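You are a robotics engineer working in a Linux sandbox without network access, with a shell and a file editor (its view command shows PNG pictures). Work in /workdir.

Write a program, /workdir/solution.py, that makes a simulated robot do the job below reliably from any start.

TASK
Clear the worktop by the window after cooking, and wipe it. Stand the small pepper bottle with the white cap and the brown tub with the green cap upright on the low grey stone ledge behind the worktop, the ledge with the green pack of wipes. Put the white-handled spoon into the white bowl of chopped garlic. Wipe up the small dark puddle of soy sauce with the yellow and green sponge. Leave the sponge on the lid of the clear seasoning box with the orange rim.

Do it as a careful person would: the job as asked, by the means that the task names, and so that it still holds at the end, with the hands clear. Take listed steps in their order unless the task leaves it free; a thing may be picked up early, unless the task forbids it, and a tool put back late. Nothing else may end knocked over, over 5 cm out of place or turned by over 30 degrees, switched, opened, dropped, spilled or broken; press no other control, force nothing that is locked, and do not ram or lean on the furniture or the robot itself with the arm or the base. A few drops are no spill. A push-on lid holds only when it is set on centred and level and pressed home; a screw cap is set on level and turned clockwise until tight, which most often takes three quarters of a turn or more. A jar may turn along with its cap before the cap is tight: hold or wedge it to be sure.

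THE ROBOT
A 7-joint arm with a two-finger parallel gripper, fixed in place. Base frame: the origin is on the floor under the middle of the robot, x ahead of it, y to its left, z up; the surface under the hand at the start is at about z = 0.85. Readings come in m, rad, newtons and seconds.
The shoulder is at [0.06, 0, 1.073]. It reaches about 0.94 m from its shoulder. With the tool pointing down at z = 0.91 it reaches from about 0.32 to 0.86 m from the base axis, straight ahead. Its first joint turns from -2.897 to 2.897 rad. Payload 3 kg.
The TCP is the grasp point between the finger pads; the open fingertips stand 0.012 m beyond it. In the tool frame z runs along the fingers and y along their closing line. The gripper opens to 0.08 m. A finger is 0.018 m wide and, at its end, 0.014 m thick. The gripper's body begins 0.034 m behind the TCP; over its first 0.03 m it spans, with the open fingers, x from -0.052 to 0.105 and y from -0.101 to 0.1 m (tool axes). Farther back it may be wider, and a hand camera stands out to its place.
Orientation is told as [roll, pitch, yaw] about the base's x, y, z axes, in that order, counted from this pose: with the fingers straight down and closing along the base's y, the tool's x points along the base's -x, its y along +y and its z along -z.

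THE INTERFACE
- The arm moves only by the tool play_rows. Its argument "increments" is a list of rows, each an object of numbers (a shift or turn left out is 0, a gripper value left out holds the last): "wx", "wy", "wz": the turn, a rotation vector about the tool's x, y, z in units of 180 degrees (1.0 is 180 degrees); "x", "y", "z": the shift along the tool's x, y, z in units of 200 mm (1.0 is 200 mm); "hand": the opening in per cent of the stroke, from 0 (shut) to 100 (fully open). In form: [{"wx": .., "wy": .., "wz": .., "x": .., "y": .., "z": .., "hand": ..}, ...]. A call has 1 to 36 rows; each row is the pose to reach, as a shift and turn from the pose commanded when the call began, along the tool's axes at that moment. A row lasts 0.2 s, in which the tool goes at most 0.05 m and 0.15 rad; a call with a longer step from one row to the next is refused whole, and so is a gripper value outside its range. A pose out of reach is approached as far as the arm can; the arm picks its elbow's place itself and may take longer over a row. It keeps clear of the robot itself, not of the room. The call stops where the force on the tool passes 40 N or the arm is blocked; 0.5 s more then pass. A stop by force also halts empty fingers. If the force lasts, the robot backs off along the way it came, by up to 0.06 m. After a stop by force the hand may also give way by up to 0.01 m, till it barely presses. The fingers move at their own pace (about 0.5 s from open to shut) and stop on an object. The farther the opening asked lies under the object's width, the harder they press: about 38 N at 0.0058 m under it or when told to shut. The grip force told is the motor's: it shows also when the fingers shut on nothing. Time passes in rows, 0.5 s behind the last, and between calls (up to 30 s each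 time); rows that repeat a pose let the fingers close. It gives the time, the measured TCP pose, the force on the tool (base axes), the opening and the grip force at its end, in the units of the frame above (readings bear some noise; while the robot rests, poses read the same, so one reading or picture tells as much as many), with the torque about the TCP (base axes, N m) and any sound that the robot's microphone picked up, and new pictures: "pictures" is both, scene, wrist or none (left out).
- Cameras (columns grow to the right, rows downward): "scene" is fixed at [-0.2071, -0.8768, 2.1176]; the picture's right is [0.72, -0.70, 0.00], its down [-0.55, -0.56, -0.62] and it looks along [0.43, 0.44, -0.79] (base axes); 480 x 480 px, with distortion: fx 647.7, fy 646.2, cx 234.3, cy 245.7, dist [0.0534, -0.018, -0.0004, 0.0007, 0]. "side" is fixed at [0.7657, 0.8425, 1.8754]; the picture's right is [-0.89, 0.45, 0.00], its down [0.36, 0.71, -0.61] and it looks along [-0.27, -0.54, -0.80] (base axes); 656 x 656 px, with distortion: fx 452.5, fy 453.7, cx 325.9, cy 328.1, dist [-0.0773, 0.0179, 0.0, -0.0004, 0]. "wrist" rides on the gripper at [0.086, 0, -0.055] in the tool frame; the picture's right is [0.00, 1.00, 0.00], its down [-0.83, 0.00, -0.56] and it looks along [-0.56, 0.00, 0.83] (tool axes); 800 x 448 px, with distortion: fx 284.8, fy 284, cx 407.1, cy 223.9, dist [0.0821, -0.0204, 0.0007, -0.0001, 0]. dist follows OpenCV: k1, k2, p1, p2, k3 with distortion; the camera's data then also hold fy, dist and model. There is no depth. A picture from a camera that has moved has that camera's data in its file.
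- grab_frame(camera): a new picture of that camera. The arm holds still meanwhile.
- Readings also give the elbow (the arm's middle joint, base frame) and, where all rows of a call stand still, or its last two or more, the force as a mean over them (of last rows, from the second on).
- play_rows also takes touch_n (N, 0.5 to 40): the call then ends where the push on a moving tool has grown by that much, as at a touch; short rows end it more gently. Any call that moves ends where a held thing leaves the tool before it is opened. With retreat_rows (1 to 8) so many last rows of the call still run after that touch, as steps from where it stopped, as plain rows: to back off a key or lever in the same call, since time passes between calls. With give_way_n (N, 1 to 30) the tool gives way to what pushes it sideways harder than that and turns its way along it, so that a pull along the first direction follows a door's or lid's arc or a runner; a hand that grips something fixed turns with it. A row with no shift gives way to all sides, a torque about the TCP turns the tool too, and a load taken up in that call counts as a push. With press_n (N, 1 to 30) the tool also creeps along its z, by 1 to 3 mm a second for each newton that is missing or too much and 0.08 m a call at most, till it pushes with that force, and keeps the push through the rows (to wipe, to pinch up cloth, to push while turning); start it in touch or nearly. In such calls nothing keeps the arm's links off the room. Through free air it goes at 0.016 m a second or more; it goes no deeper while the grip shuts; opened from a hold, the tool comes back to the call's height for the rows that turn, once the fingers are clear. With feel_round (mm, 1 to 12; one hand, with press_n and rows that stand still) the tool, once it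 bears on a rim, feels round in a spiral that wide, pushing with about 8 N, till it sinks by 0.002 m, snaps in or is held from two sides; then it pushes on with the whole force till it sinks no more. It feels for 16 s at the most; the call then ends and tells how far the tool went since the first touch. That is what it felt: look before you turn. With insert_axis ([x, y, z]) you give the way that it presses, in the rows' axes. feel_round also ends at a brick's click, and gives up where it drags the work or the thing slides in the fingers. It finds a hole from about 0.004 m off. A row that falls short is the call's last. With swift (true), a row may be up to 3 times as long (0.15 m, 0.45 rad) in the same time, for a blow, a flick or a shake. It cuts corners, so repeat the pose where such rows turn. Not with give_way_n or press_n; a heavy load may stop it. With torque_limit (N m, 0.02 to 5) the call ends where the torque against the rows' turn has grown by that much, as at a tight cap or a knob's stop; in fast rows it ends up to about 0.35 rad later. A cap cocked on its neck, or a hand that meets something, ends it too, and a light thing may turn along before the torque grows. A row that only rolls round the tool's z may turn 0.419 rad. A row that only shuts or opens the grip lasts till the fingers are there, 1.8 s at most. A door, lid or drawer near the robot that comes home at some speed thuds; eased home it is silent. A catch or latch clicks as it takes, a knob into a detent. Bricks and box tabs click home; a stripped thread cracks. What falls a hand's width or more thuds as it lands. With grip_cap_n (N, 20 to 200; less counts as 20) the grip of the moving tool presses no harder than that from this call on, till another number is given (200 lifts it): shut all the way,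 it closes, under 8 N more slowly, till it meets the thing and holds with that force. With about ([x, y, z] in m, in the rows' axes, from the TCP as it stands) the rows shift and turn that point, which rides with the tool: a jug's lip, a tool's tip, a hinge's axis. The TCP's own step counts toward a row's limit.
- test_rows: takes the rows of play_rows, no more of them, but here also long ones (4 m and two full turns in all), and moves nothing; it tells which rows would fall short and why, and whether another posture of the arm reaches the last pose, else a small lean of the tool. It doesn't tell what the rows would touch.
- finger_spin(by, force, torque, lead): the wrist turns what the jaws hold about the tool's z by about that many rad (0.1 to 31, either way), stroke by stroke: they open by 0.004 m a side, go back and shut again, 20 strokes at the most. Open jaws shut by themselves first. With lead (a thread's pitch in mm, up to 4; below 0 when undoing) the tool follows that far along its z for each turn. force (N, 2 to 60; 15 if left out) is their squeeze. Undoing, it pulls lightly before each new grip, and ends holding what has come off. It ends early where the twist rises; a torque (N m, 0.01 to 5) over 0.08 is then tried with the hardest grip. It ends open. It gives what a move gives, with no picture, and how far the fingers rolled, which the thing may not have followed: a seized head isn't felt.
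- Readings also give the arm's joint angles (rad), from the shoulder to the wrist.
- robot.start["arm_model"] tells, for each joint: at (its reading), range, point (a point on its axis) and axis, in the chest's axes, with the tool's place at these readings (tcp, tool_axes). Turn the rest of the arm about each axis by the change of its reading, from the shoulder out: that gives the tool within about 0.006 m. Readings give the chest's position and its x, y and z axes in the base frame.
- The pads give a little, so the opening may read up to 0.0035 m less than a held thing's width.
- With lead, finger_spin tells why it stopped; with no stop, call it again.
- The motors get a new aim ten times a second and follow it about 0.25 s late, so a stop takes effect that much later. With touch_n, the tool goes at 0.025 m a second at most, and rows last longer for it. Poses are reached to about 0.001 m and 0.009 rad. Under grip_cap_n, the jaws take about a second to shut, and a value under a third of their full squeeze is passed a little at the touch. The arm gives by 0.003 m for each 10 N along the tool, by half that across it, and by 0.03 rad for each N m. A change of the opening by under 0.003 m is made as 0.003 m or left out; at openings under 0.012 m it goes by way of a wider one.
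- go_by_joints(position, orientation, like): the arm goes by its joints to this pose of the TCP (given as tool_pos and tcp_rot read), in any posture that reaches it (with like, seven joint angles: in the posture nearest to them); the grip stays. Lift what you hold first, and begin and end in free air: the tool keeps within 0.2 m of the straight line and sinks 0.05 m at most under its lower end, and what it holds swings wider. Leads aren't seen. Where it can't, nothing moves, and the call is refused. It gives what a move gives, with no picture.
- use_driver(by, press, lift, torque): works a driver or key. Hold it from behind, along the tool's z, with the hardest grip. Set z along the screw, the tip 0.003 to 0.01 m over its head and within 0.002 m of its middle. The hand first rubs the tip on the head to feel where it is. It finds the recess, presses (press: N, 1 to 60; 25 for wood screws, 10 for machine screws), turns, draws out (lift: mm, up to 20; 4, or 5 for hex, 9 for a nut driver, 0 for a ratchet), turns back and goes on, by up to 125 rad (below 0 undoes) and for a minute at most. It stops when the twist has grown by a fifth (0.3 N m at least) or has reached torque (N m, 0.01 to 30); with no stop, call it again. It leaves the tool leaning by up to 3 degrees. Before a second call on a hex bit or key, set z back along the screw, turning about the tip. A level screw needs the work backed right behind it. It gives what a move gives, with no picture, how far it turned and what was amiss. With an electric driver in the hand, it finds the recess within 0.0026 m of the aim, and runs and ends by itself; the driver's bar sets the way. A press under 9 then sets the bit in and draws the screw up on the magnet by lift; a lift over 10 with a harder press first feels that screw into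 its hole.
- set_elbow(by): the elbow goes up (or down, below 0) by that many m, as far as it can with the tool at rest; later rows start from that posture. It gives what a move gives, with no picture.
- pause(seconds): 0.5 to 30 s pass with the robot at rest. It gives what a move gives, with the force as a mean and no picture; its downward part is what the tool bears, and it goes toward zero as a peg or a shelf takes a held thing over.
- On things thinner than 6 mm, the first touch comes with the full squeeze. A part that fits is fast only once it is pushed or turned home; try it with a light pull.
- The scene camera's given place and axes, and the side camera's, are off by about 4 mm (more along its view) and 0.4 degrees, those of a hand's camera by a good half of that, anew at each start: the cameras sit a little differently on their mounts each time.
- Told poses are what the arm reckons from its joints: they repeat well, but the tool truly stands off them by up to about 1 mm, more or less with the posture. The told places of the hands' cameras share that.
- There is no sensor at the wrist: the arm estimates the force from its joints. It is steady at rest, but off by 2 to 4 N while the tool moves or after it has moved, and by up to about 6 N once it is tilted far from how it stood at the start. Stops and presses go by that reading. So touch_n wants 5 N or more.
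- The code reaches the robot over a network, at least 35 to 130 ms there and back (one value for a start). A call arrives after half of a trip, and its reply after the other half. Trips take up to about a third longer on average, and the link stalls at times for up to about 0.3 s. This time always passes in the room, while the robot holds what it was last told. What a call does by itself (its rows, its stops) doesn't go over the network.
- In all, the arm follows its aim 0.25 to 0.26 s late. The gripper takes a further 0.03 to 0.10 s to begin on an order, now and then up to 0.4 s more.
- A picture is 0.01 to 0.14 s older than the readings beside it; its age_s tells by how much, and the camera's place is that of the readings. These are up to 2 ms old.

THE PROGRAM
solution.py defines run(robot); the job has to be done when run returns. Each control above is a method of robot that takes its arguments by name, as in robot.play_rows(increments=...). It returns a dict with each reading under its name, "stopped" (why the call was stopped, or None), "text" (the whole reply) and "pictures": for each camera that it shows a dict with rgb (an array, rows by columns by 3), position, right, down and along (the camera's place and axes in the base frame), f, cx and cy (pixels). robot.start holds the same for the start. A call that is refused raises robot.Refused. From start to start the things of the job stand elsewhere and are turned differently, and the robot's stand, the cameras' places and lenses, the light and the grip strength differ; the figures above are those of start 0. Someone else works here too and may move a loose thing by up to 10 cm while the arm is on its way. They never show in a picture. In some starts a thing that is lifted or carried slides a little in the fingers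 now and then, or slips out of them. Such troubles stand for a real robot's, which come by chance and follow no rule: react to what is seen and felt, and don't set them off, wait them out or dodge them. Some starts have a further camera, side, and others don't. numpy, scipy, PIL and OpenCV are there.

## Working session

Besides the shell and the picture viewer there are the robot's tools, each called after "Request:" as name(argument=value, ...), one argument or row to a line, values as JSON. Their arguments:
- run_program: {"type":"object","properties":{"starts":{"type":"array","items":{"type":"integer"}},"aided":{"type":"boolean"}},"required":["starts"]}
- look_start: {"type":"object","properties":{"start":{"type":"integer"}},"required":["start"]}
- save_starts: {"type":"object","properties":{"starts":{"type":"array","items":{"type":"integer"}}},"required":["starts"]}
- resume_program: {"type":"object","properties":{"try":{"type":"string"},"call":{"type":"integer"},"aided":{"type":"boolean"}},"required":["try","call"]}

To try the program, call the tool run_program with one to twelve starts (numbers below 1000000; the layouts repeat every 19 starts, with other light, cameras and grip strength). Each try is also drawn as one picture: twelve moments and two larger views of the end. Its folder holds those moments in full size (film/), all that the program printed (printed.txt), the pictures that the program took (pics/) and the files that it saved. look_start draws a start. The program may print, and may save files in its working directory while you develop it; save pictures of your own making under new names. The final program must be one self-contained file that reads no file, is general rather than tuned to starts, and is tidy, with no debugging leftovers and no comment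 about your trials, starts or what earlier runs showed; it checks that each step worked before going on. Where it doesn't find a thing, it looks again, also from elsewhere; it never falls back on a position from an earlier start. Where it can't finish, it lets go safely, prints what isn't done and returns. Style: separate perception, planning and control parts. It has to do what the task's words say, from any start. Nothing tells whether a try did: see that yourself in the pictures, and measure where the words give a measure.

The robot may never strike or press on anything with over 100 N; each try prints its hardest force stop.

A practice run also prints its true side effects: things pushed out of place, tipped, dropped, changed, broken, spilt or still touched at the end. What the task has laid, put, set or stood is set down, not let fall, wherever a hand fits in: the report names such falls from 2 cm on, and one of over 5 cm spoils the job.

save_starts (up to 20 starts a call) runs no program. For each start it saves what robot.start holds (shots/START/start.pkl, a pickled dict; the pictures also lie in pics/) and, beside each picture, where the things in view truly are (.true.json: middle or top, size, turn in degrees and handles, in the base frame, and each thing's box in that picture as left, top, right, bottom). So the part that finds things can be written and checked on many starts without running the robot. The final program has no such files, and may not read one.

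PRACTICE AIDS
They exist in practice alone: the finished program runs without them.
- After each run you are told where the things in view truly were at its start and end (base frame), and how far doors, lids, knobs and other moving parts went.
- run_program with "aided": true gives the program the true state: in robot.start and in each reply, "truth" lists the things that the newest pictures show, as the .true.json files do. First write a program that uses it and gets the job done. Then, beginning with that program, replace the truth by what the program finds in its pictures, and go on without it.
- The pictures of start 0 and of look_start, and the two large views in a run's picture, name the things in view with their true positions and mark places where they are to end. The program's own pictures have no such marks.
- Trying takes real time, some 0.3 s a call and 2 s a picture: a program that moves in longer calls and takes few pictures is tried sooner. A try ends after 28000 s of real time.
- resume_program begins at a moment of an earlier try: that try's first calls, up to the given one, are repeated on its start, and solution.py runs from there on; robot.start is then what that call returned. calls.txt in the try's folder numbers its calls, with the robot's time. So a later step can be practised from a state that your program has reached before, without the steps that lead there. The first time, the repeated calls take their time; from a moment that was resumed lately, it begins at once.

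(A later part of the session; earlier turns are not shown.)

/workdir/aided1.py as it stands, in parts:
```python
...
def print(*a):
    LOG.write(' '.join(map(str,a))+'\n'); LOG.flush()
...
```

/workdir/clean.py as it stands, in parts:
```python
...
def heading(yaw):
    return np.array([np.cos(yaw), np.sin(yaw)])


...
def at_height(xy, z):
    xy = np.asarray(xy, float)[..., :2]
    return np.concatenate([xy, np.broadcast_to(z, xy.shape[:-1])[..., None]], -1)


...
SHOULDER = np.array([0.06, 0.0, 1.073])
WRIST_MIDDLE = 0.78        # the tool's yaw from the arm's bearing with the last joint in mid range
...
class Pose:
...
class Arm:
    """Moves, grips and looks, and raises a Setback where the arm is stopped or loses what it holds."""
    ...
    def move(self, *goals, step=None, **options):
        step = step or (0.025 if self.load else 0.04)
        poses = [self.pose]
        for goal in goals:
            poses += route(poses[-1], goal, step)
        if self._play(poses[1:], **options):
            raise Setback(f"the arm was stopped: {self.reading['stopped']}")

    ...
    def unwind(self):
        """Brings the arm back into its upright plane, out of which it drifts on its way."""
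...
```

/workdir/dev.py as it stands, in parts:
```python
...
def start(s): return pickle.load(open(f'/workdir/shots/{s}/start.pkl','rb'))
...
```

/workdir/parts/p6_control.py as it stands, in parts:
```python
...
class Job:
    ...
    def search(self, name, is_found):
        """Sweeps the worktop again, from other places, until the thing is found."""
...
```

```bash
cd /workdir && cat runs/012_start50/printed.txt | cut -c1-400 | head -60; grep -h "unwind" runs/013*/log.txt | cut -c1-200 | head -70; tail -5 runs/013_start55/calls.txt; python - <<'E'
import pickle
s=pickle.load(open('shots/0/start.pkl','rb')); print(s['arm_model'])
E
```

```text
start [0.4755, 0.4638, 0.9944] [-0.002, -0.003, 1.698] [ 2.86 -1.1  -1.6   1.8  -1.12  1.44 -0.22] [0.355, -0.0009, 1.214]
t: 110.2
tool_pos: [0.4755, 0.4638, 0.9944]
tcp_rot: [-0.002, -0.003, 1.698]
contact_force: [0.2, 0.7, -0.1]
wrist_torque: [-0.05, -0.26, 0.08]
grip_width: 0.0542
grip_force: 30.1
joint angles: [2.855, -1.1, -1.602, 1.796, -1.117, 1.438, -0.225]
elbow: [0.355, -0.0009, 1.214]
out of reach, approached as far as the arm can: row 11 (row 11: joint 1 at its end (1 is at the shoulder); short by 0.012 m and 0.017 rad)
joints allow a turn about the tool's z of: [2.269, -3.316]
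chest position: [0.0001, 0.0, 1.0729]
chest axes: [[1.0, -0.0001, 0.0], [0.0001, 1.0, 0.0], [0.0, 0.0, 1.0]]
setback the arm fell short
t: 111.0
tool_pos: [0.4766, 0.4641, 0.9952]
tcp_rot: [-0.002, -0.005, 1.698]
contact_force: [0.0, -0.3, 0.2]
wrist_torque: [0.03, -0.21, 0.07]
grip_width: 0.0542
grip_force: 30.2
joint angles: [2.855, -1.1, -1.602, 1.791, -1.115, 1.438, -0.229]
elbow: [0.3541, -0.0009, 1.2139]
out of reach, approached as far as the arm can: row 1 (row 1: joint 1 at its end (1 is at the shoulder); short by 0.02 m and 0.017 rad)
joints allow a turn about the tool's z of: [2.269, -3.316]
chest position: [0.0, 0.0, 1.0729]
chest axes: [[1.0, 0.0, 0.0], [0.0, 1.0, 0.0], [0.0, 0.0, 1.0]]
elbow [ 2.86 -1.08 -1.61  1.79 -1.1   1.43 -0.24] [0.3531, -0.0001, 1.218] t: 112.0
tool_pos: [0.4768, 0.464, 0.9951]
tcp_rot: [-0.002, -0.005, 1.698]
contact_force: [-0.3, 0.4, 0.5]
wrist_torque: [0.11, -0.19, 0.12]
grip_width: 0.0542
grip_force: 29.8
joint angles: [2.855, 
elbow [ 2.86 -1.08 -1.61  1.79 -1.1   1.42 -0.24] [0.3531, -0.0001, 1.218] t: 112.9
tool_pos: [0.4767, 0.464, 0.9951]
tcp_rot: [-0.002, -0.005, 1.698]
contact_force: [-0.3, 0.4, 0.5]
wrist_torque: [0.12, -0.2, 0.12]
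grip_width: 0.0542
grip_force: 29.9
joint angles: [2.855, -
setback the arm fell short
t: 113.7
tool_pos: [0.4776, 0.4634, 0.9947]
tcp_rot: [-0.002, -0.005, 1.698]
contact_force: [-0.8, 0.5, 0.8]
wrist_torque: [0.02, -0.31, 0.03]
grip_width: 0.0542
grip_force: 29.5
joint angles: [2.855, -1.112, -1.595, 1.789, -1.127, 1.449, -0.227]
elbow: [0.3562, -0.001, 1.2109]
out of reach, approached as far as the arm can: row 1 (row 1: joint 1 at its end (1 is at the shoulder); short by 0.021 m and 0.017 rad)
joints allow a turn about the tool's z of: [2.269, -3.316]
chest position: [0.0, 0.0, 1.0729]
chest axes: [[1.0, 0.0, 0.0], [0.0, 1.0, 0.0], [0.0, 0.0, 1.0]]
    7 t   7.2    unwind [-0.52 -0.88 -0.43  2.22 -0.33  1.74  0.24] [-1.29 -0.76  0.    2.23  0.01  1.66 -0.18] 2.2s 0.0004  
   18 t  13.1    unwind [-0.92 -0.76  0.33  2.19  0.23  1.68 -0.34] [-0.4  -0.7   0.01  2.2   0.    1.64 -0.07] 1.5s 0.0001  
   31 t  20.5    unwind [-0.   -0.91  0.3   2.26  0.23  1.75 -0.23] [ 0.53 -0.84  0.01  2.28  0.01  1.71  0.09] 2.3s 0.0004  
   44 t  27.9    unwind [ 0.87 -0.63  0.35  2.11  0.21  1.63 -0.07] [ 1.41 -0.58 -0.01  2.12 -0.    1.6   0.16] 1.6s 0.0006  
  203 t  65.4    unwind [ 1.53 -0.92 -0.51  2.19 -0.4   1.78  0.74] [ 0.57 -0.73  0.01  2.22  0.01  1.66  0.22] 2.3s 0.0006  
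  228 t  76.2    unwind [ 0.91 -0.79 -0.36  2.48 -0.25  1.43 -1.15] [ 0.43 -0.73 -0.    2.49 -0.    1.39 -1.41] 1.5s 0.0002  
  340 t 102.9    unwind [ 0.67 -0.27  0.52  2.08  0.14  1.3   0.1 ] [ 1.24 -0.23  0.01  2.08  0.    1.29  0.2 ] 1.8s 0.0011  
  427 t 134.9    unwind [ 0.63 -0.96 -0.32  2.57 -0.26  1.5   0.47] [ 0.15 -0.9   0.    2.59  0.01  1.45  0.16] 1.5s 0.0005  
  448 t 143.4    unwind [ 0.54 -0.74  0.36  2.45  0.25  1.4   0.02] [ 1.01 -0.69  0.    2.46  0.    1.36  0.26] 1.5s 0.0003  
  487 t 159.7    unwind [ 1.41 -0.7  -0.49  2.39 -0.31  1.4  -1.58] [ 0.78 -0.61  0.    2.4  -0.    1.35 -1.88] 1.8s 0.0007  
  558 t 188.7    unwind [-0.59 -0.97 -0.27  2.59 -0.22  1.5  -0.06] [-0.59 -0.97 -0.27  2.59 -0.22  1.5  -0.06] 0.0s 0.0000  SHORT
  566 t 193.4    unwind [-0.58 -0.3  -0.41  2.12 -0.12  1.31  0.09] [-1.01 -0.27 -0.03  2.12 -0.01  1.3  -0.  ] 1.5s 0.0007  
  657 t 233.2    unwind [-0.17 -0.98 -0.3   2.59 -0.25  1.51  0.33] [-0.17 -0.98 -0.3   2.59 -0.25  1.51  0.33] 0.0s 0.0000  SHORT
  661 t 236.3    unwind [-0.2  -0.91 -0.41  2.52 -0.32  1.49  0.23] [-0.79 -0.82  0.    2.54  0.    1.42 -0.12] 1.7s 0.0007  
  987 t 317.4    unwind [-1.76 -1.09  1.34  1.44  1.1   1.83 -0.54] [ 0.74  0.25 -0.4   1.52  0.1   1.4  -0.03] 4.8s 0.0010  SHORT
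 1023 t 326.8    unwind [ 0.53 -0.81 -0.51  2.44 -0.37  1.45  0.35] [-0.15 -0.69 -0.    2.46 -0.    1.36 -0.02] 1.8s 0.0005  
 1039 t 331.2    unwind [ 0.27 -0.55  0.38  2.32  0.2   1.34 -0.09] [ 0.7  -0.5   0.02  2.33  0.01  1.32  0.08] 1.7s 0.0007  
   21 t  10.9    unwind [ 1.96 -0.64 -0.38  2.11 -0.22  1.64  0.4 ] [ 1.34 -0.58  0.03  2.12  0.02  1.6   0.13] 1.7s 0.0003  
   39 t  19.2    unwind [ 0.87 -0.79 -0.38  2.19 -0.27  1.7   0.36] [ 0.23 -0.7   0.01  2.2  -0.    1.65  0.04] 1.8s 0.0005  
   54 t  25.6    unwind [-0.15 -0.89 -0.29  2.26 -0.23  1.74  0.2 ] [-0.67 -0.83 -0.01  2.27 -0.01  1.7  -0.1 ] 1.6s 0.0009  
  234 t  64.2    unwind [-0.04 -0.68  0.29  2.15  0.18  1.65 -0.02] [ 0.39 -0.64  0.01  2.16  0.01  1.62  0.18] 1.5s 0.0007  
  268 t  74.5    unwind [ 0.6  -0.66 -0.27  2.42 -0.17  1.36 -0.89] [ 0.26 -0.63 -0.    2.42 -0.    1.35 -1.05] 1.4s 0.0004  
  399 t 101.0    unwind [ 0.57 -0.28  0.51  2.09  0.14  1.3   0.09] [ 1.1  -0.24  0.04  2.1   0.01  1.29  0.2 ] 1.6s 0.0005  
  504 t 133.8    unwind [ 0.5  -0.95 -0.31  2.57 -0.26  1.5   0.44] [ 0.04 -0.89  0.    2.58  0.    1.45  0.14] 1.6s 0.0002  
  528 t 142.3    unwind [ 0.34 -0.5   0.31  2.3   0.15  1.33  0.06] [ 0.69 -0.47  0.02  2.3   0.01  1.31  0.2 ] 1.4s 0.0002  
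  564 t 157.5    unwind [ 0.88 -0.46 -0.31  2.27 -0.14  1.31 -1.32] [ 0.51 -0.43  0.    2.27  0.    1.3  -1.45] 1.4s 0.0004  
  625 t 192.9    unwind [-0.55 -0.74 -0.3   2.47 -0.2   1.39 -0.06] [-0.94 -0.7  -0.    2.47  0.    1.37 -0.26] 1.4s 0.0002  
  882 t 271.8    unwind [-0.46  0.37  0.78  1.45 -0.26  1.43  0.17] [ 0.19  0.28 -0.02  1.45  0.01  1.41  0.  ] 2.1s 0.0005  
    5 t   6.4    unwind [-0.81 -0.8  -0.28  2.22 -0.2   1.69  0.08] [-1.28 -0.75  0.    2.23  0.    1.66 -0.18] 1.5s 0.0006  
   15 t  12.6    unwind [-0.91 -0.76  0.32  2.19  0.22  1.68 -0.33] [-0.4  -0.7   0.01  2.2   0.01  1.65 -0.07] 1.6s 0.0006  
   24 t  18.9    unwind [-0.01 -0.91  0.3   2.27  0.24  1.75 -0.24] [ 0.54 -0.84  0.01  2.27  0.    1.71  0.09] 1.7s 0.0007  
   35 t  24.8    unwind [ 0.86 -0.63  0.36  2.11  0.22  1.64 -0.07] [ 1.34 -0.58  0.03  2.11  0.02  1.61  0.14] 1.5s 0.0004  
   39 t  27.4    unwind [ 2.25 -0.75 -0.35  2.17 -0.24  1.68  0.46] [ 2.25 -0.75 -0.35  2.17 -0.24  1.68  0.46] 0.0s 0.0000  SHORT
  171 t  66.0    unwind [ 1.49 -1.08 -0.76  2.01 -0.72  1.95  0.88] [-0.02 -0.53 -0.    2.08  0.    1.59  0.12] 4.0s 0.0009  
  198 t  75.9    unwind [ 0.18 -0.51 -0.27  2.31 -0.14  1.32 -1.07] [-0.13 -0.48 -0.02  2.31 -0.01  1.31 -1.18] 1.2s 0.0005  
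  358 t 102.7    unwind [ 0.26 -0.55  0.42  2.32  0.22  1.34  0.01] [ 0.74 -0.49  0.02  2.32  0.01  1.31  0.2 ] 1.6s 0.0008  
  438 t 134.0    unwind [ 0.19 -0.7  -0.52  2.38 -0.33  1.4   0.37] [-0.49 -0.59  0.01  2.39  0.01  1.34  0.05] 1.8s 0.0006  
  458 t 142.5    unwind [-0.13 -0.56  0.34  2.34  0.19  1.34 -0.02] [ 0.28 -0.53  0.01  2.35  0.01  1.32  0.15] 1.5s 0.0004  
  488 t 158.0    unwind [ 0.57 -0.48 -0.28  2.29 -0.13  1.33 -1.45] [ 0.25 -0.46 -0.01  2.29 -0.    1.32 -1.56] 1.3s 0.0007  
  534 t 186.9    unwind [-0.52 -0.28 -0.28  2.12 -0.08  1.29  0.09] [-0.83 -0.27  0.    2.12 -0.    1.28  0.02] 1.3s 0.0003  
  927 t 293.5    unwind [-0.65  0.62  0.92  1.17 -0.48  1.56  0.23] [-0.06  0.46 -0.    1.19  0.    1.49 -0.  ] 2.4s 0.0006  
   22 t  16.5    unwind [ 0.9  -0.8  -0.4   2.19 -0.28  1.71  0.37] [ 0.23 -0.71  0.    2.2   0.01  1.65  0.03] 1.8s 0.0005  
   32 t  22.5    unwind [-0.18 -0.88 -0.28  2.26 -0.22  1.74  0.18] [-0.67 -0.83 -0.01  2.27 -0.01  1.7  -0.11] 1.6s 0.0004  
  173 t  63.2    unwind [ 0.18 -0.52  0.61  1.96  0.29  1.63 -0.06] [ 0.97 -0.4   0.03  1.97  0.01  1.57  0.21] 2.1s 0.0005  
  199 t  73.7    unwind [ 1.18 -0.38 -0.26  2.21 -0.1   1.3  -1.38] [ 0.88 -0.37  0.01  2.22  0.    1.29 -1.47] 1.3s 0.0006  
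  294 t 101.0    unwind [ 1.2  -0.1   0.41  1.92  0.04  1.31  0.18] [ 1.6  -0.09  0.03  1.93  0.    1.31  0.21] 2.0s 0.0005  
  392 t 133.1    unwind [ 1.06 -0.37 -0.38  2.19 -0.14  1.3   0.29] [ 0.61 -0.34  0.01  2.19  0.    1.29  0.16] 1.5s 0.0003  
  414 t 142.7    unwind [ 0.81 -0.35  0.3   2.17  0.11  1.31  0.13] [ 1.12 -0.33  0.03  2.17  0.01  1.3   0.21] 2.0s 0.0006  
  499 t 181.2    unwind [ 0.57 -0.33 -0.32  2.16 -0.11  1.3   0.21] [ 0.2  -0.31  0.    2.17  0.    1.29  0.12] 1.4s 0.0004  
 1096 t 340.1    unwind [-1.89 -0.88  2.17  0.74  0.7   1.75 -0.15] [-0.23  0.39  0.99  1.45  0.15  1.54  0.19] 5.2s 0.1615 the arm was blocked (hand on something outside); the commanded pose is now t
    9 t   7.8    unwind [ 2.26 -0.75 -0.35  2.18 -0.24  1.68  0.47] [ 2.26 -0.75 -0.35  2.18 -0.24  1.68  0.47] 0.0s 0.0000  SHORT
   15 t  11.9    unwind [ 2.15 -0.7  -0.49  2.11 -0.31  1.66  0.49] [ 1.34 -0.58  0.03  2.13  0.02  1.59  0.13] 2.2s 0.0006  
   28 t  19.9    unwind [ 0.87 -0.79 -0.38  2.19 -0.27  1.71  0.36] [ 0.23 -0.71  0.01  2.2  -0.    1.65  0.04] 1.8s 0.0004  
   41 t  26.3    unwind [-0.17 -0.89 -0.29  2.26 -0.22  1.74  0.18] [-0.67 -0.83 -0.02  2.27 -0.01  1.7  -0.11] 1.7s 0.0003  
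  313 t  99.5    unwind [ 0.37 -0.66  0.33  2.42  0.2   1.36  0.04] [ 0.75 -0.62  0.03  2.43  0.01  1.34  0.22] 1.4s 0.0005  
  395 t 131.8    unwind [ 0.21 -0.78 -0.46  2.44 -0.32  1.43  0.39] [-0.43 -0.68  0.02  2.46  0.    1.37  0.05] 1.9s 0.0002  
  416 t 140.2    unwind [-0.08 -0.62  0.32  2.39  0.19  1.36 -0.02] [ 0.31 -0.58  0.01  2.39  0.01  1.34  0.15] 1.4s 0.0003  
  517 t 182.9    unwind [-0.19 -0.31 -0.56  2.11 -0.17  1.31  0.16] [-0.82 -0.26 -0.01  2.11  0.    1.29  0.02] 1.9s 0.0003  
  751 t 266.5    unwind [-0.68  0.55  0.99  1.31 -0.45  1.52  0.24] [ 0.02  0.36  0.01  1.34 -0.    1.44  0.  ] 2.5s 0.0003  
    6 t   6.4    unwind [-0.81 -0.79 -0.27  2.22 -0.2   1.69  0.07] [-1.27 -0.75  0.    2.23 -0.    1.66 -0.17] 1.5s 0.0005  
   16 t  12.7    unwind [-0.92 -0.76  0.33  2.19  0.23  1.68 -0.33] [-0.4  -0.7   0.01  2.2   0.01  1.64 -0.07] 1.5s 0.0005  
   27 t  18.9    unwind [-0.   -0.9   0.3   2.27  0.24  1.75 -0.23] [ 0.53 -0.84  0.01  2.28  0.    1.7   0.09] 1.6s 0.0004  
   37 t  24.9    unwind [ 0.87 -0.64  0.35  2.11  0.21  1.63 -0.08] [ 1.41 -0.58 -0.01  2.12 -0.    1.6   0.16] 1.7s 0.0006  
   41 t  27.4    unwind [ 2.31 -0.77 -0.38  2.18 -0.26  1.68  0.49] [ 2.31 -0.77 -0.38  2.18 -0.26  1.68  0.49] 0.0s 0.0000  SHORT
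  181 t  64.9    unwind [ 1.45 -1.17 -0.77  1.97 -0.8   2.05  0.94] [-0.2  -0.51 -0.    2.06 -0.    1.59  0.09] 3.4s 0.0004  
  206 t  75.9    unwind [ 0.09 -0.49 -0.34  2.29 -0.17  1.32 -1.49] [-0.31 -0.46 -0.02  2.3  -0.01  1.31 -1.63] 1.3s 0.0005  
  302 t 101.3    unwind [ 0.13 -0.62  0.4   2.37  0.23  1.35 -0.01] [ 0.62 -0.56  0.01  2.38  0.    1.33  0.2 ] 1.5s 0.0003  
  324 t 111.6    unwind [ 0.99 -0.56 -0.41  2.33 -0.22  1.34 -1.66] [ 0.5  -0.51 -0.01  2.34 -0.01  1.32 -1.86] 1.6s 0.0004  
  394 t 137.0    unwind [-0.08 -0.36 -0.41  2.18 -0.14  1.3   0.15] [-0.56 -0.33  0.01  2.18  0.    1.29  0.03] 1.6s 0.0007  
  417 t 146.9    unwind [-0.22 -0.64  0.34  2.4   0.2   1.36 -0.05] [ 0.19 -0.59  0.01  2.4   0.    1.33  0.14] 2.2s 0.0005  
182 353.8 s play_rows
183 354.9 s play_rows
184 356.0 s play_rows
185 357.1 s play_rows
186 358.1 s play_rows
{'at': [0.47194, -0.4681, 0.03107, 2.30122, 0.01449, 1.309, 0.49532], 'range': [[-2.86234, 2.86234], [-1.72788, 1.72788], [-2.86234, 2.86234], [0.10472, 3.03687], [-2.86234, 2.86234], [-0.57596, 3.12414], [-3.64774, 2.07694]], 'point': [[0.06, 0.0, 0.0], [0.06, 0.0, 0.0], [-0.067, -0.0648, 0.282], [-0.0026, -0.0291, 0.3192], [0.3418, 0.1586, 0.2992], [0.3418, 0.1586, 0.2992], [0.4191, 0.2005, 0.1922]], 'axis': [[0.0, 0.0, 1.0], [-0.4546, 0.8907, 0.0], [-0.4019, -0.2051, 0.8924], [-0.4791, 0.8777, -0.014], [0.8494, 0.4595, -0.2595], [-0.4758, 0.8795, -0.0001], [-0.0005, -0.0004, -1.0]], 'slides': [False, False, False, False, False, False, False], 'tcp': [0.4191, 0.2004, 0.0922], 'tool_axes': [[-1.0, -0.0006, 0.0005], [-0.0006, 1.0, -0.0004], [-0.0005, -0.0004, -1.0]]}
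```

```bash
cd /workdir && cat > probe.py <<'E'


def run(robot):
    arm = Arm(robot)
    def show(tag):
        r = arm.reading
        print(tag, 't%.1f' % r['t'], np.round(r['joint angles'], 2), np.round(r['elbow'], 3), np.round(r['tool_pos'], 4), np.round(r['tcp_rot'], 3), r['stopped'])
    def P(sw, r, z, tw=-0.78):
        return Pose(at_height(SHOULDER[:2] + r * heading(sw), z), sw + WRIST_MIDDLE + tw)
    show('start')
    for k, (a, b) in enumerate([((1.2, 0.42, 1.2), (0.0, 0.5, 1.2)), ((-0.5, 0.33, 1.2), (1.1, 0.35, 1.2)), ((0.0, 0.55, 1.2), (1.0, 0.45, 1.2)), ((0.7, 0.6, 1.2), (0.3, 0.65, 1.2)), ((0.5, 0.29, 1.2), (0.1, 0.29, 1.2))]):
        arm.move(P(*a)); arm.unwind(); show('a')
        arm.move(P(*b)); show('b')
        for j in range(2):
            arm.reading = robot.set_elbow(by=0.2); show('  elbow')
            if j == 0: print([l for l in arm.reading['text'].split('\n') if 'elbow' in l])
E
cat clean.py probe.py > solution.py
```

```text
(no output)
```

Request:
run_program(
  starts=[0],
  aided=true,
)

```text
start 0: the program ran to its end; ended at 43 s after 23 calls; force stops 0; side effects: sponge was laid on the spill, not wiped over it; picture: runs/014_start0/film.png
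truly, at the start (base frame, m): white pepper bottle middle [0.45, -0.131, 0.903], turned -42.0 degrees; stone ledge top [0.74, 0.23, 0.885], turned -90.0 degrees; chicken powder tub middle [0.411, 0.188, 0.895], turned 97.0 degrees; white-handled spoon middle [0.448, 0.044, 0.934], turned 91.0 degrees; white bowl middle [0.442, -0.291, 0.884], turned -80.0 degrees; sponge middle [0.377, -0.697, 0.866]; seasoning box top top [0.436, 0.006, 0.932], turned -90.0 degrees; lid middle [0.411, 0.188, 0.935], turned 97.0 degrees; wipes pack lid middle [0.622, 0.146, 0.951], turned to -0.0 degrees (shut 0.0, open 150.0); wipes lid frame middle [0.622, 0.147, 0.947], turned -90.0 degrees; seasoning box lid middle [0.436, 0.006, 0.93], turned to -0.0 degrees (shut 0.0, open 105.0); seasoning box clasp middle [0.534, 0.006, 0.935], turned to 88.0 degrees (shut 0.0, open 90.0); kitchen wipes pack middle [0.62, 0.147, 0.915]; pepper cup middle [0.393, 0.036, 0.889], turned -90.0 degrees; stock cup middle [0.472, 0.036, 0.889], turned -90.0 degrees; little plastic spoon middle [0.431, 0.006, 0.886], turned -142.0 degrees
truly, at the end (base frame, m): white pepper bottle middle [0.45, -0.131, 0.903], turned -42.0 degrees; stone ledge top [0.74, 0.23, 0.885], turned -90.0 degrees; chicken powder tub middle [0.411, 0.188, 0.895], turned 97.0 degrees; white-handled spoon middle [0.448, 0.044, 0.934], turned 91.0 degrees; white bowl middle [0.442, -0.291, 0.884], turned -80.0 degrees; sponge middle [0.377, -0.697, 0.866]; seasoning box top top [0.436, 0.006, 0.932], turned -90.0 degrees; seasoning box lid middle [0.436, 0.006, 0.93], turned to -0.0 degrees (shut 0.0, open 105.0); lid middle [0.45, -0.131, 0.951], turned -42.0 degrees; lid middle [0.411, 0.188, 0.935], turned 97.0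 degrees; pepper cup middle [0.393, 0.036, 0.889], turned -90.0 degrees; seasoning box clasp middle [0.534, 0.006, 0.935], turned to 88.0 degrees (shut 0.0, open 90.0); salt cup middle [0.393, -0.026, 0.889], turned -90.0 degrees; little plastic spoon middle [0.431, 0.006, 0.886], turned -142.0 degrees; seasoning box middle [0.439, 0.006, 0.889], turned -90.0 degrees; stock cup middle [0.472, 0.036, 0.889], turned -90.0 degrees
truly, parts that move: wipes pack lid turns from 0 (shut) to 150 (open) degrees: -0 at the start, -0 to -0 on the way, -0 at the end; seasoning box lid turns from 0 (shut) to 105 (open) degrees: -0 at the start, -0 to -0 on the way, -0 at the end; seasoning box clasp turns from 0 (shut) to 90 (open) degrees: 88 at the start, 88 to 88 on the way, 88 at the end; window handle turns from 0 (shut) to 90 (open) degrees: 0 at the start, 0 to 0 on the way, 0 at the end
  -0.23 -0.54  1.96 -0.12  1.39  0.09] [ 0.081 -0.037  1.397] [ 5.595e-01 -5.000e-04  1.200e+00] [0.    0.002 0.004] None
['elbow: [0.081, -0.037, 1.3969]']
  elbow t9.4 [ 0.6  -0.23 -0.54  1.96 -0.12  1.39  0.09] [ 0.081 -0.037  1.397] [ 5.594e-01 -4.000e-04  1.200e+00] [0.    0.002 0.004] None
a t13.4 [-0.49 -0.73 -0.    2.4   0.    1.47  0.01] [-0.072  0.071  1.363] [ 0.3492 -0.1569  1.1989] [ 0.002 -0.002 -0.503] None
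b t16.9 [ 0.27 -0.83  0.56  2.33  0.4   1.55 -0.42] [-0.13  -0.007  1.338] [0.2199 0.3128 1.2005] [-1.000e-03  0.000e+00  1.096e+00] None
  elbow t18.8 [ 1.08 -0.66  0.01  2.35  0.01  1.45 -0.01] [-0.002 -0.113  1.373] [0.2202 0.3124 1.2006] [0.003 0.    1.097] None
['elbow: [-0.0019, -0.113, 1.373]']
  elbow t19.7 [ 1.08 -0.66  0.01  2.35  0.01  1.45 -0.01] [-0.002 -0.113  1.373] [0.22   0.3123 1.2008] [0.003 0.    1.097] None
a t24.9 [ 0.31 -0.04 -0.3   1.79 -0.01  1.39  0.01] [ 0.129 -0.004  1.392] [ 6.101e-01 -3.000e-04  1.200e+00] [ 0.    -0.003  0.   ] None
b t28.1 [ 0.74 -0.36  0.22  2.1   0.08  1.39 -0.07] [ 0.022 -0.01   1.397] [0.3029 0.3786 1.201 ] [-0.002  0.003  0.998] None
  elbow t29.0 [ 0.74 -0.36  0.22  2.1   0.08  1.39 -0.07] [ 0.021 -0.011  1.397] [0.303  0.3784 1.2011] [0.002 0.002 0.998] None
['elbow: [0.0209, -0.0111, 1.397]']
  elbow t29.9 [ 0.74 -0.36  0.22  2.1   0.08  1.39 -0.07] [ 0.022 -0.011  1.397] [0.3031 0.3784 1.201 ] [0.002 0.002 0.998] None
a t31.8 [ 0.58  0.13  0.12  1.58 -0.01  1.44  0.  ] [0.155 0.075 1.376] [0.5197 0.3873 1.201 ] [ 0.005 -0.002  0.702] None
b t34.5 [ 0.35  0.3  -0.06  1.34  0.01  1.5  -0.01] [0.223 0.054 1.351] [0.68   0.1928 1.2004] [-0.006 -0.004  0.304] None
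  elbow t35.6 [ 0.35  0.3  -0.06  1.34  0.01  1.5  -0.  ] [0.223 0.054 1.351] [0.6802 0.193  1.2009] [-0.005 -0.003  0.297] None
['elbow: [0.223, 0.0541, 1.351]']
  elbow t36.5 [ 0.35  0.3  -0.06  1.34  0.01  1.5  -0.  ] [0.223 0.054 1.351] [0.6802 0.193  1.2009] [-0.005 -0.003  0.297] None
a t39.9 [ 0.49 -0.86  0.    2.47  0.    1.53 -0.01] [-0.104 -0.087  1.342] [0.3156 0.1374 1.2007] [0.005 0.    0.502] None
b t41.3 [ 0.29 -0.87 -0.13  2.47 -0.1   1.54  0.11] [-0.117 -0.064  1.34 ] [0.3481 0.0281 1.2007] [0.001 0.002 0.1  ] None
  elbow t42.2 [ 0.29 -0.87 -0.13  2.47 -0.1   1.54  0.11] [-0.117 -0.064  1.34 ] [0.348  0.0285 1.2007] [-0.002  0.002  0.101] None
['elbow: [-0.1172, -0.0641, 1.34]']
  elbow t43.1 [ 0.29 -0.87 -0.13  2.47 -0.1   1.54  0.11] [-0.117 -0.064  1.34 ] [0.348  0.0286 1.2006] [-0.002  0.002  0.101] None
```

```bash
cd /workdir && cat > t15.py <<'E'
import pickle,numpy as np,re,glob
from scipy.spatial.transform import Rotation as Rot
m=pickle.load(open('shots/0/start.pkl','rb'))['arm_model']
def fk(q):
    p=np.array(m['tcp']); R=np.array(m['tool_axes'])
    for j in range(6,-1,-1):
        r=Rot.from_rotvec(np.array(m['axis'][j])*(q[j]-m['at'][j])).as_matrix(); o=np.array(m['point'][j])
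        p=o+r@(p-o); R=r@R
    return p+[0,0,1.073],R
if __name__=='__main__':
  out=[]
  for f in glob.glob('runs/013*/log.txt'):
    for l in open(f):
        k=re.search(r'unwind \[(.*?)\] \[(.*?)\]',l)
        if k:
            a,b=[np.array(x.split(),float) for x in k.groups()]
            if np.allclose(a,b): continue
            pa,Ra=fk(a); pb,Rb=fk(b)
            pm,Rm=fk((a+b)/2)
            d=pm-(pa+pb)/2
            out.append((abs(a[2]),a[1],np.round(d*1000,1),round(Rot.from_matrix(Ra.T@Rm).magnitude(),3)))
  for o in sorted(out,key=lambda o:o[0])[::2]: print(o)
E
python t15.py
```

```text
(np.float64(0.26), np.float64(-0.38), array([-0.4, -0.4,  1.7]), 0.008)
(np.float64(0.27), np.float64(-0.66), array([-1.3, -0.5,  2.6]), 0.001)
(np.float64(0.27), np.float64(-0.79), array([-1.1,  3.4,  3.4]), 0.005)
(np.float64(0.28), np.float64(-0.8), array([-1. ,  3.7,  3.8]), 0.008)
(np.float64(0.28), np.float64(-0.28), array([-0.3,  0.3,  1.5]), 0.008)
(np.float64(0.29), np.float64(-0.89), array([-3.7,  3. ,  4.1]), 0.005)
(np.float64(0.29), np.float64(-0.89), array([-3.4,  2.9,  3.8]), 0.006)
(np.float64(0.3), np.float64(-0.74), array([-1.3,  1.4,  3.4]), 0.006)
(np.float64(0.3), np.float64(-0.9), array([-4.6, -2.8,  4.4]), 0.013)
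(np.float64(0.31), np.float64(-0.95), array([-3.4, -0.1,  4.2]), 0.006)
(np.float64(0.31), np.float64(-0.46), array([-0.9, -0.5,  2.7]), 0.004)
(np.float64(0.32), np.float64(-0.76), array([-4. ,  1.5,  4.6]), 0.005)
(np.float64(0.32), np.float64(-0.96), array([-3.6, -0.4,  4.5]), 0.003)
(np.float64(0.33), np.float64(-0.76), array([-4.3,  1.7,  4.9]), 0.008)
(np.float64(0.34), np.float64(-0.56), array([-1.5, -0.4,  3.6]), 0.006)
(np.float64(0.34), np.float64(-0.64), array([-1.8, -0.3,  3.9]), 0.008)
(np.float64(0.35), np.float64(-0.63), array([-0.7, -4.1,  5.3]), 0.008)
(np.float64(0.36), np.float64(-0.79), array([-2.8, -1.4,  5.2]), 0.008)
(np.float64(0.38), np.float64(-0.37), array([-0.9, -0.7,  3.6]), 0.008)
(np.float64(0.38), np.float64(-0.79), array([-7. , -1.6,  7.6]), 0.011)
(np.float64(0.38), np.float64(-0.58), array([-2. ,  0. ,  4.7]), 0.008)
(np.float64(0.4), np.float64(-0.8), array([-7.7, -2. ,  8. ]), 0.017)
(np.float64(0.41), np.float64(-0.1), array([ 0.1, -0.2,  1. ]), 0.004)
(np.float64(0.41), np.float64(-0.36), array([-1.1,  0.5,  4.1]), 0.011)
(np.float64(0.41), np.float64(-0.91), array([-3.8,  3.7,  7.5]), 0.011)
(np.float64(0.43), np.float64(-0.88), array([-3.6, 10.4, 10.2]), 0.02)
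(np.float64(0.48), np.float64(-0.34), array([-1.3,  0.7,  4.8]), 0.015)
(np.float64(0.49), np.float64(-0.7), array([-3. , -3.8,  9.5]), 0.017)
(np.float64(0.51), np.float64(-0.92), array([-14.3,  -9.8,  16.7]), 0.028)
(np.float64(0.52), np.float64(-0.7), array([-5.4,  2.2, 11.4]), 0.017)
(np.float64(0.56), np.float64(-0.31), array([-1.3,  1.3,  6.5]), 0.017)
(np.float64(0.76), np.float64(-1.08), array([-57.6,  -0.6,  61.1]), 0.106)
(np.float64(0.78), np.float64(0.37), array([  0.6,   2.6, -15.7]), 0.03)
(np.float64(0.95), np.float64(0.65), array([  1.6,   9.9, -31.6]), 0.066)
(np.float64(1.34), np.float64(-1.09), array([-156.8,  -74.6,  330.2]), 0.566)
```

```bash
cd /workdir && grep -B3 -A2 "0.0s 0.0000  SHORT" runs/013_start5[46]/log.txt runs/013_start48/log.txt | cut -c1-170 | head -50; grep -n "start" runs/013_start48/log.txt | head -3; grep -n "robot's body" -B6 -A12 runs/013_start48/log.txt | cut -c1-200 | head -60
```

```text
runs/013_start54/log.txt-   33 t  23.3       q [ 0.86 -0.63  0.36  2.11  0.22  1.64 -0.07] P(0.124 0.359 1.272 y71 p0 tw-0.9) elb1.37
runs/013_start54/log.txt-   35 t  24.8    unwind [ 0.86 -0.63  0.36  2.11  0.22  1.64 -0.07] [ 1.34 -0.58  0.03  2.11  0.02  1.61  0.14] 1.5s 0.0004  
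runs/013_start54/log.txt-   39 t  27.4       q [ 2.25 -0.75 -0.35  2.17 -0.24  1.68  0.46] P(0.023 0.328 1.272 y86 p0 tw-1.0) elb1.36
runs/013_start54/log.txt:   39 t  27.4    unwind [ 2.25 -0.75 -0.35  2.17 -0.24  1.68  0.46] [ 2.25 -0.75 -0.35  2.17 -0.24  1.68  0.46] 0.0s 0.0000  SHORT
runs/013_start54/log.txt-   53 t  27.4 find seasoning box [0.1 0. ] 0.850 -> S(0.436 0.055 0.930 y0 p0 s0.62)
runs/013_start54/log.txt-   55 t  27.4 find bowl [0.1 0. ] 0.850 -> S(0.387 -0.226 0.918 y0 p0 s0.90)
--
runs/013_start56/log.txt-    2 t   1.9       q [ 0.41 -0.77  0.03  2.27  0.02  1.64  0.44] P(0.333 0.135 1.260 y0 p-0 tw-1.2) elb1.36
runs/013_start56/log.txt-    3 t   2.9 grip  0.080 -> None P(0.334 0.135 1.260 y0 p0 tw-1.2) w0.0800 g0.0 F [-0.8 -0.9  0.5] elb1.36
runs/013_start56/log.txt-    8 t   7.8       q [ 2.26 -0.75 -0.35  2.18 -0.24  1.68  0.47] P(0.023 0.329 1.270 y86 p0 tw-1.0) elb1.36
runs/013_start56/log.txt:    9 t   7.8    unwind [ 2.26 -0.75 -0.35  2.18 -0.24  1.68  0.47] [ 2.26 -0.75 -0.35  2.18 -0.24  1.68  0.47] 0.0s 0.0000  SHORT
runs/013_start56/log.txt-   12 t   9.7       q [ 2.15 -0.7  -0.49  2.11 -0.31  1.66  0.49] P(0.125 0.360 1.269 y71 p-0 tw-0.9) elb1.36
runs/013_start56/log.txt-   15 t  11.9    unwind [ 2.15 -0.7  -0.49  2.11 -0.31  1.66  0.49] [ 1.34 -0.58  0.03  2.13  0.02  1.59  0.13] 2.2s 0.0006  
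--
runs/013_start48/log.txt-  552 t 186.1       q [-0.58 -0.92 -0.02  2.59 -0.02  1.47  0.08] P(0.286 -0.159 1.166 y-38 p0 tw-0.8) elb1.33
runs/013_start48/log.txt-  555 t 187.4       q [-0.62 -0.83 -0.12  2.54 -0.09  1.42 -0.03] P(0.276 -0.217 1.166 y-38 p-0 tw-0.7) elb1.35
runs/013_start48/log.txt-  558 t 188.7       q [-0.59 -0.97 -0.27  2.59 -0.22  1.5  -0.06] P(0.212 -0.231 1.166 y-38 p-0 tw-0.5) elb1.32
runs/013_start48/log.txt:  558 t 188.7    unwind [-0.59 -0.97 -0.27  2.59 -0.22  1.5  -0.06] [-0.59 -0.97 -0.27  2.59 -0.22  1.5  -0.06] 0.0s 0.0000  SHORT
runs/013_start48/log.txt-  565 t 191.9       q [-0.58 -0.3  -0.41  2.12 -0.12  1.31  0.09] P(0.295 -0.411 1.166 y-60 p0 tw-0.8) elb1.40
runs/013_start48/log.txt-  566 t 193.4    unwind [-0.58 -0.3  -0.41  2.12 -0.12  1.31  0.09] [-1.01 -0.27 -0.03  2.12 -0.01  1.3  -0.  ] 1.5s 0.0007  
--
runs/013_start48/log.txt-  654 t 230.7       q [ 0.14 -0.49 -1.08  2.02 -0.44  1.38 -0.66] P(0.264 -0.457 1.165 y-9 p-0 tw0.2) elb1.37
runs/013_start48/log.txt-  654 t 230.7 let_go  -> None P(0.264 -0.457 1.165 y-9 p-0 tw0.2) w0.0802 g0.1 F [ 1.   0.4 -0.2] elb1.37
runs/013_start48/log.txt-  657 t 233.2       q [-0.17 -0.98 -0.3   2.59 -0.25  1.51  0.33] P(0.284 -0.160 1.164 y-38 p0 tw-0.8) elb1.31
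runs/013_start48/log.txt:  657 t 233.2    unwind [-0.17 -0.98 -0.3   2.59 -0.25  1.51  0.33] [-0.17 -0.98 -0.3   2.59 -0.25  1.51  0.33] 0.0s 0.0000  SHORT
runs/013_start48/log.txt-  660 t 234.6       q [-0.2  -0.91 -0.41  2.52 -0.32  1.49  0.23] P(0.276 -0.217 1.165 y-38 p0 tw-0.7) elb1.33
runs/013_start48/log.txt-  661 t 236.3    unwind [-0.2  -0.91 -0.41  2.52 -0.32  1.49  0.23] [-0.79 -0.82  0.    2.54  0.    1.42 -0.12] 1.7s 0.0007  
150-  599 t 210.2 grip  0.037 -> None P(0.265 -0.457 0.875 y-8 p-0 tw0.2) w0.0388 g7.7 F [ 0.5 -0.6  1.7] elb1.37
151-  599 t 210.2 plan_wipe   -> [P(0.289 -0.155 0.873 y61 p0 tw0.9) P(0.262 -0.274 0.873 y61 p0 tw1.2) P(0.272 -0.274 0.873 y61 p0 tw1.2) P(0.293 -0.150 0.873 y61 p0 tw0.9)]
152-  599 t 210.2 plan_carrying_height   P(0.265 -0.457 0.875 y-8 p-0 tw0.2) P(0.289 -0.155 0.908 y61 p0 tw0.9) -> 0.908
153-  613 t 214.6       q [ 0.13 -0.79 -0.98  3.03 -0.9   0.86 -1.07] P(0.289 -0.155 0.907 y62 p0 tw0.9) elb1.33
154-  621 t 216.7   SHORT P(0.289 -0.155 0.861 y61 p0 tw0.9) P(0.290 -0.155 0.882 y62 p0 tw0.9)
155-  621 t 216.7       q [ 0.2  -0.7  -1.1   3.03 -1.    0.75 -1.01] P(0.290 -0.155 0.882 y62 p0 tw0.9) elb1.34
156:  621 t 216.7   SHORT out of reach, approached as far as the arm can: row 8 (row 8: the arm would meet the robot's body; short by 0.005 m and 0.0 rad)
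157-  621 t 216.7 lower  P(0.289 -0.155 0.861 y61 p0 tw0.9) -> False P(0.290 -0.155 0.882 y62 p0 tw0.9) w0.0388 g7.2 F [ 0.2 -0.8  0.2] elb1.34
158-  621 t 216.7 plan_carrying_height   P(0.290 -0.155 0.882 y62 p0 tw0.9) P(0.265 -0.458 0.913 y352 p0 tw0.2) -> 0.913
159-  633 t 220.5       q [ 0.7  -0.42 -1.86  2.35 -0.61  0.76 -0.57] P(0.264 -0.459 0.912 y-9 p-0 tw0.2) elb1.35
160-  643 t 223.8       q [ 0.83 -0.5  -2.02  2.35 -0.73  0.7  -0.5 ] P(0.265 -0.458 0.872 y-9 p0 tw0.2) elb1.33
161-  643 t 223.8 lower  P(0.265 -0.458 0.868 y352 p0 tw0.2) -> True P(0.265 -0.458 0.872 y-9 p0 tw0.2) w0.0391 g7.9 F [0.6 0.4 3.9] elb1.33
162-  646 t 224.9 grip  0.080 -> None P(0.265 -0.458 0.872 y-9 p0 tw0.2) w0.0802 g0.1 F [ 0.1 -0.8  0.2] elb1.33
163-  648 t 226.3       q [ 0.74 -0.45 -1.91  2.35 -0.64  0.75 -0.55] P(0.265 -0.458 0.901 y-9 p0 tw0.2) elb1.35
164-  651 t 227.4       q [ 0.36 -0.38 -1.48  2.31 -0.48  0.92 -0.65] P(0.265 -0.458 0.989 y-9 p0 tw0.2) elb1.37
165-  652 t 228.4 grip  0.080 -> None P(0.265 -0.458 0.989 y-9 p0 tw0.2) w0.0802 g0.1 F [ 0.6 -0.4 -0.5] elb1.37
166-  654 t 230.7       q [ 0.14 -0.49 -1.08  2.02 -0.44  1.38 -0.66] P(0.264 -0.457 1.165 y-9 p-0 tw0.2) elb1.37
167-  654 t 230.7 let_go  -> None P(0.264 -0.457 1.165 y-9 p-0 tw0.2) w0.0802 g0.1 F [ 1.   0.4 -0.2] elb1.37
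168-  657 t 233.2       q [-0.17 -0.98 -0.3   2.59 -0.25  1.51  0.33] P(0.284 -0.160 1.164 y-38 p0 tw-0.8) elb1.31
```

```bash
cd /workdir && python - <<'E'
import glob,json,numpy as np,re,collections
rs=collections.defaultdict(list)
for f in glob.glob('runs/01[013]*/log.txt'):
    s=int(f.split('start')[1].split('/')[0])
    for l in open(f):
        k=re.search(r'(plan_grasp  \S+|plan_spoon_in_bowl|plan_sponge_on_lid|plan_ledge_spot  \S+).*-> P\((\S+) (\S+) (\S+)',l)
        if k: rs[k[1]].append((round(float(np.hypot(float(k[2])-0.06,float(k[3]))),3),s%19))
        k=re.search(r'find_puddle.*Puddle\[ *(\S+) +(\S+?) *\]',l)
        if k: rs['puddle'].append((round(float(np.hypot(float(k[1])-0.06,float(k[2]))),3),s%19))
for k,v in rs.items():
    v=sorted(set(v)); print(k,v[:7],v[-3:])
E
sed -n 140,153p runs/013_start48/log.txt | cut -c1-200; cat t13.py
```

```text
puddle [(0.285, 10), (0.286, 10), (0.356, 12), (0.408, 4), (0.409, 15), (0.432, 2), (0.434, 2)] [(0.543, 0), (0.544, 0), (0.544, 6)]
plan_grasp  spoon [(0.306, 15), (0.308, 15), (0.31, 15), (0.314, 6), (0.317, 6), (0.322, 6), (0.324, 6)] [(0.438, 8), (0.493, 17), (0.497, 17)]
plan_ledge_spot  tub [(0.645, 6), (0.649, 0), (0.65, 2), (0.652, 0), (0.652, 6), (0.653, 2), (0.665, 3)] [(0.77, 13), (0.771, 17), (0.773, 8)]
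plan_ledge_spot  pepper [(0.59, 10), (0.613, 10), (0.615, 2), (0.62, 2), (0.622, 4), (0.626, 12), (0.633, 15)] [(0.732, 17), (0.737, 13), (0.76, 8)]
plan_grasp  pepper [(0.314, 15), (0.324, 4), (0.325, 4), (0.331, 10), (0.334, 10), (0.349, 2), (0.349, 14)] [(0.461, 7), (0.484, 8), (0.486, 8)]
plan_grasp  tub [(0.36, 6), (0.362, 6), (0.363, 6), (0.365, 6), (0.376, 3), (0.379, 3), (0.38, 18)] [(0.554, 8), (0.554, 17), (0.555, 8)]
plan_spoon_in_bowl [(0.285, 12), (0.286, 12), (0.287, 7), (0.29, 4), (0.294, 10), (0.304, 7), (0.337, 10)] [(0.429, 8), (0.434, 0), (0.501, 17)]
plan_grasp  sponge [(0.499, 12), (0.5, 10), (0.502, 10), (0.503, 10), (0.505, 10), (0.506, 10), (0.507, 10)] [(0.764, 0), (0.766, 0), (0.767, 0)]
plan_sponge_on_lid [(0.342, 2), (0.344, 2), (0.357, 14), (0.372, 6), (0.373, 15), (0.374, 0), (0.374, 4)] [(0.466, 13), (0.467, 8), (0.47, 17)]
  575 t 195.8 plan_grasp  sponge -> P(0.264 -0.457 0.873 y352 p0 tw0.2)
  580 t 201.2       q [-0.93 -0.2  -0.2   2.04 -0.04  1.29 -0.96] P(0.264 -0.458 1.166 y-9 p0 tw0.2) elb1.40
  581 t 202.7       q [-0.91  0.   -0.24  2.36  0.    0.79 -1.  ] P(0.264 -0.456 0.967 y-9 p0 tw0.2) elb1.39
  583 t 202.7 find_again sponge S(0.264 -0.457 0.882 y172 p0 s0.88) -> S(0.265 -0.458 0.882 y172 p0 s0.72)
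  583 t 202.7    clearance 0.059
  583 t 202.7 plan_grasp  sponge -0.154 -> P(0.265 -0.458 0.873 y352 p0 tw0.2)
  585 t 204.5 grip  0.080 -> None P(0.264 -0.456 0.967 y-9 p0 tw0.2) w0.0802 g0.1 F [ 0.1  0.2 -0.3] elb1.39
  586 t 205.4       q [-0.9   0.1  -0.24  2.39  0.03  0.66 -1.02] P(0.266 -0.458 0.921 y-8 p0 tw0.2) elb1.38
  591 t 207.9       q [-0.99  0.2  -0.15  2.39  0.06  0.55 -1.05] P(0.265 -0.458 0.874 y-8 p-0 tw0.2) elb1.37
  591 t 207.9 lower  P(0.265 -0.458 0.873 y352 p0 tw0.2) -> False P(0.265 -0.458 0.874 y-8 p-0 tw0.2) w0.0802 g0.2 F [ 0.3  0.1 -0.2] elb1.37
  599 t 210.2 grip  0.037 -> None P(0.265 -0.457 0.875 y-8 p-0 tw0.2) w0.0388 g7.7 F [ 0.5 -0.6  1.7] elb1.37
  599 t 210.2 plan_wipe   -> [P(0.289 -0.155 0.873 y61 p0 tw0.9) P(0.262 -0.274 0.873 y61 p0 tw1.2) P(0.272 -0.274 0.873 y61 p0 tw1.2) P(0.293 -0.150 0.873 y61 p0 tw0.9)]
  599 t 210.2 plan_carrying_height   P(0.265 -0.457 0.875 y-8 p-0 tw0.2) P(0.289 -0.155 0.908 y61 p0 tw0.9) -> 0.908
  613 t 214.6       q [ 0.13 -0.79 -0.98  3.03 -0.9   0.86 -1.07] P(0.289 -0.155 0.907 y62 p0 tw0.9) elb1.33
from dv import *
exec(open('clean.py').read())
import pickle
SH={s.name:s for s in (BOX,BOWL,PEPPER,TUB,SPONGE,SPOON)}
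_bp=best_pose; LAST=[0]
def best_pose(poses,points,blocks,bonus=lambda p:0.):
    p=_bp(poses,points,blocks,bonus); LAST[0]=clearance(points,p,blocks); return p
for d in R7:
    T=truth(snum(d)); o,R,a=kframe(T); sc=Scene(); t0=time.time()
    th,sc.clutter,sc.ledge,sc.puddle=pickle.load(open(f'v/scene{snum(d)}.pkl','rb')); sc.things={SH[k]:v for k,v in th.items()}
    sc.add_clutter(np.zeros((0,3)))
    if snum(d)==13: sc.puddle=find_puddle(sweep(d),*EVERYWHERE)
    K=lambda p:'(%.2f %.2f %.3f y%.0f tw%.1f c%.0f)'%(*((p.position[:2]-o)@R),p.position[2],np.degrees(wrap(p.yaw-np.radians(a))),p.twist,1000*LAST[0])
    out=[d[-7:]]
    def take(sh):
        g=plan_grasp(sc,sh); out.append('\n  '+sh.name[:6]+K(g)); t=sc.things.pop(sh); return Load(sh,t,g)
    try:
        for sh in (PEPPER,TUB):
            spot=plan_ledge_spot(sc,sh,plan_later_work(sc,sh)); k=K(spot); L=take(sh); out+=[k,'h%.2f'%plan_carrying_height(sc,L,L.grasp,spot.raised(0.045))]; sc.note(sh,L.sighting(spot))
        L=take(SPOON); out.append('flip' if abs(wrap(L.grasp.yaw-L.taken.yaw))>1 else ''); g=plan_glances(sc,BOWL,L.grasp)[0]; out.append('gl'+K(g))
        p=plan_spoon_in_bowl(sc,L); out+=[K(p),'h%.2f'%plan_carrying_height(sc,L,L.grasp,p.raised(0.05))]; sc.note(SPOON,L.sighting(p)); out.append(str(sc.spoon_is_in_bowl()))
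        L=take(SPONGE); w=plan_wipe(sc,L); LAST[0]=min(clearance(sc.obstacles(sc.puddle.xy,0.3),p,hand_blocks(0.045)) for p in w); out+=[K(w[0]),K(w[1]),'h%.2f'%plan_carrying_height(sc,L,L.grasp,w[0].raised(0.035))]
        out.append(K(plan_sponge_on_lid(sc,w[0].yaw)))
    except Setback as e: out.append('SETBACK %s'%e)
    print(' '.join(out),'%.0fs'%(time.time()-t0))
```

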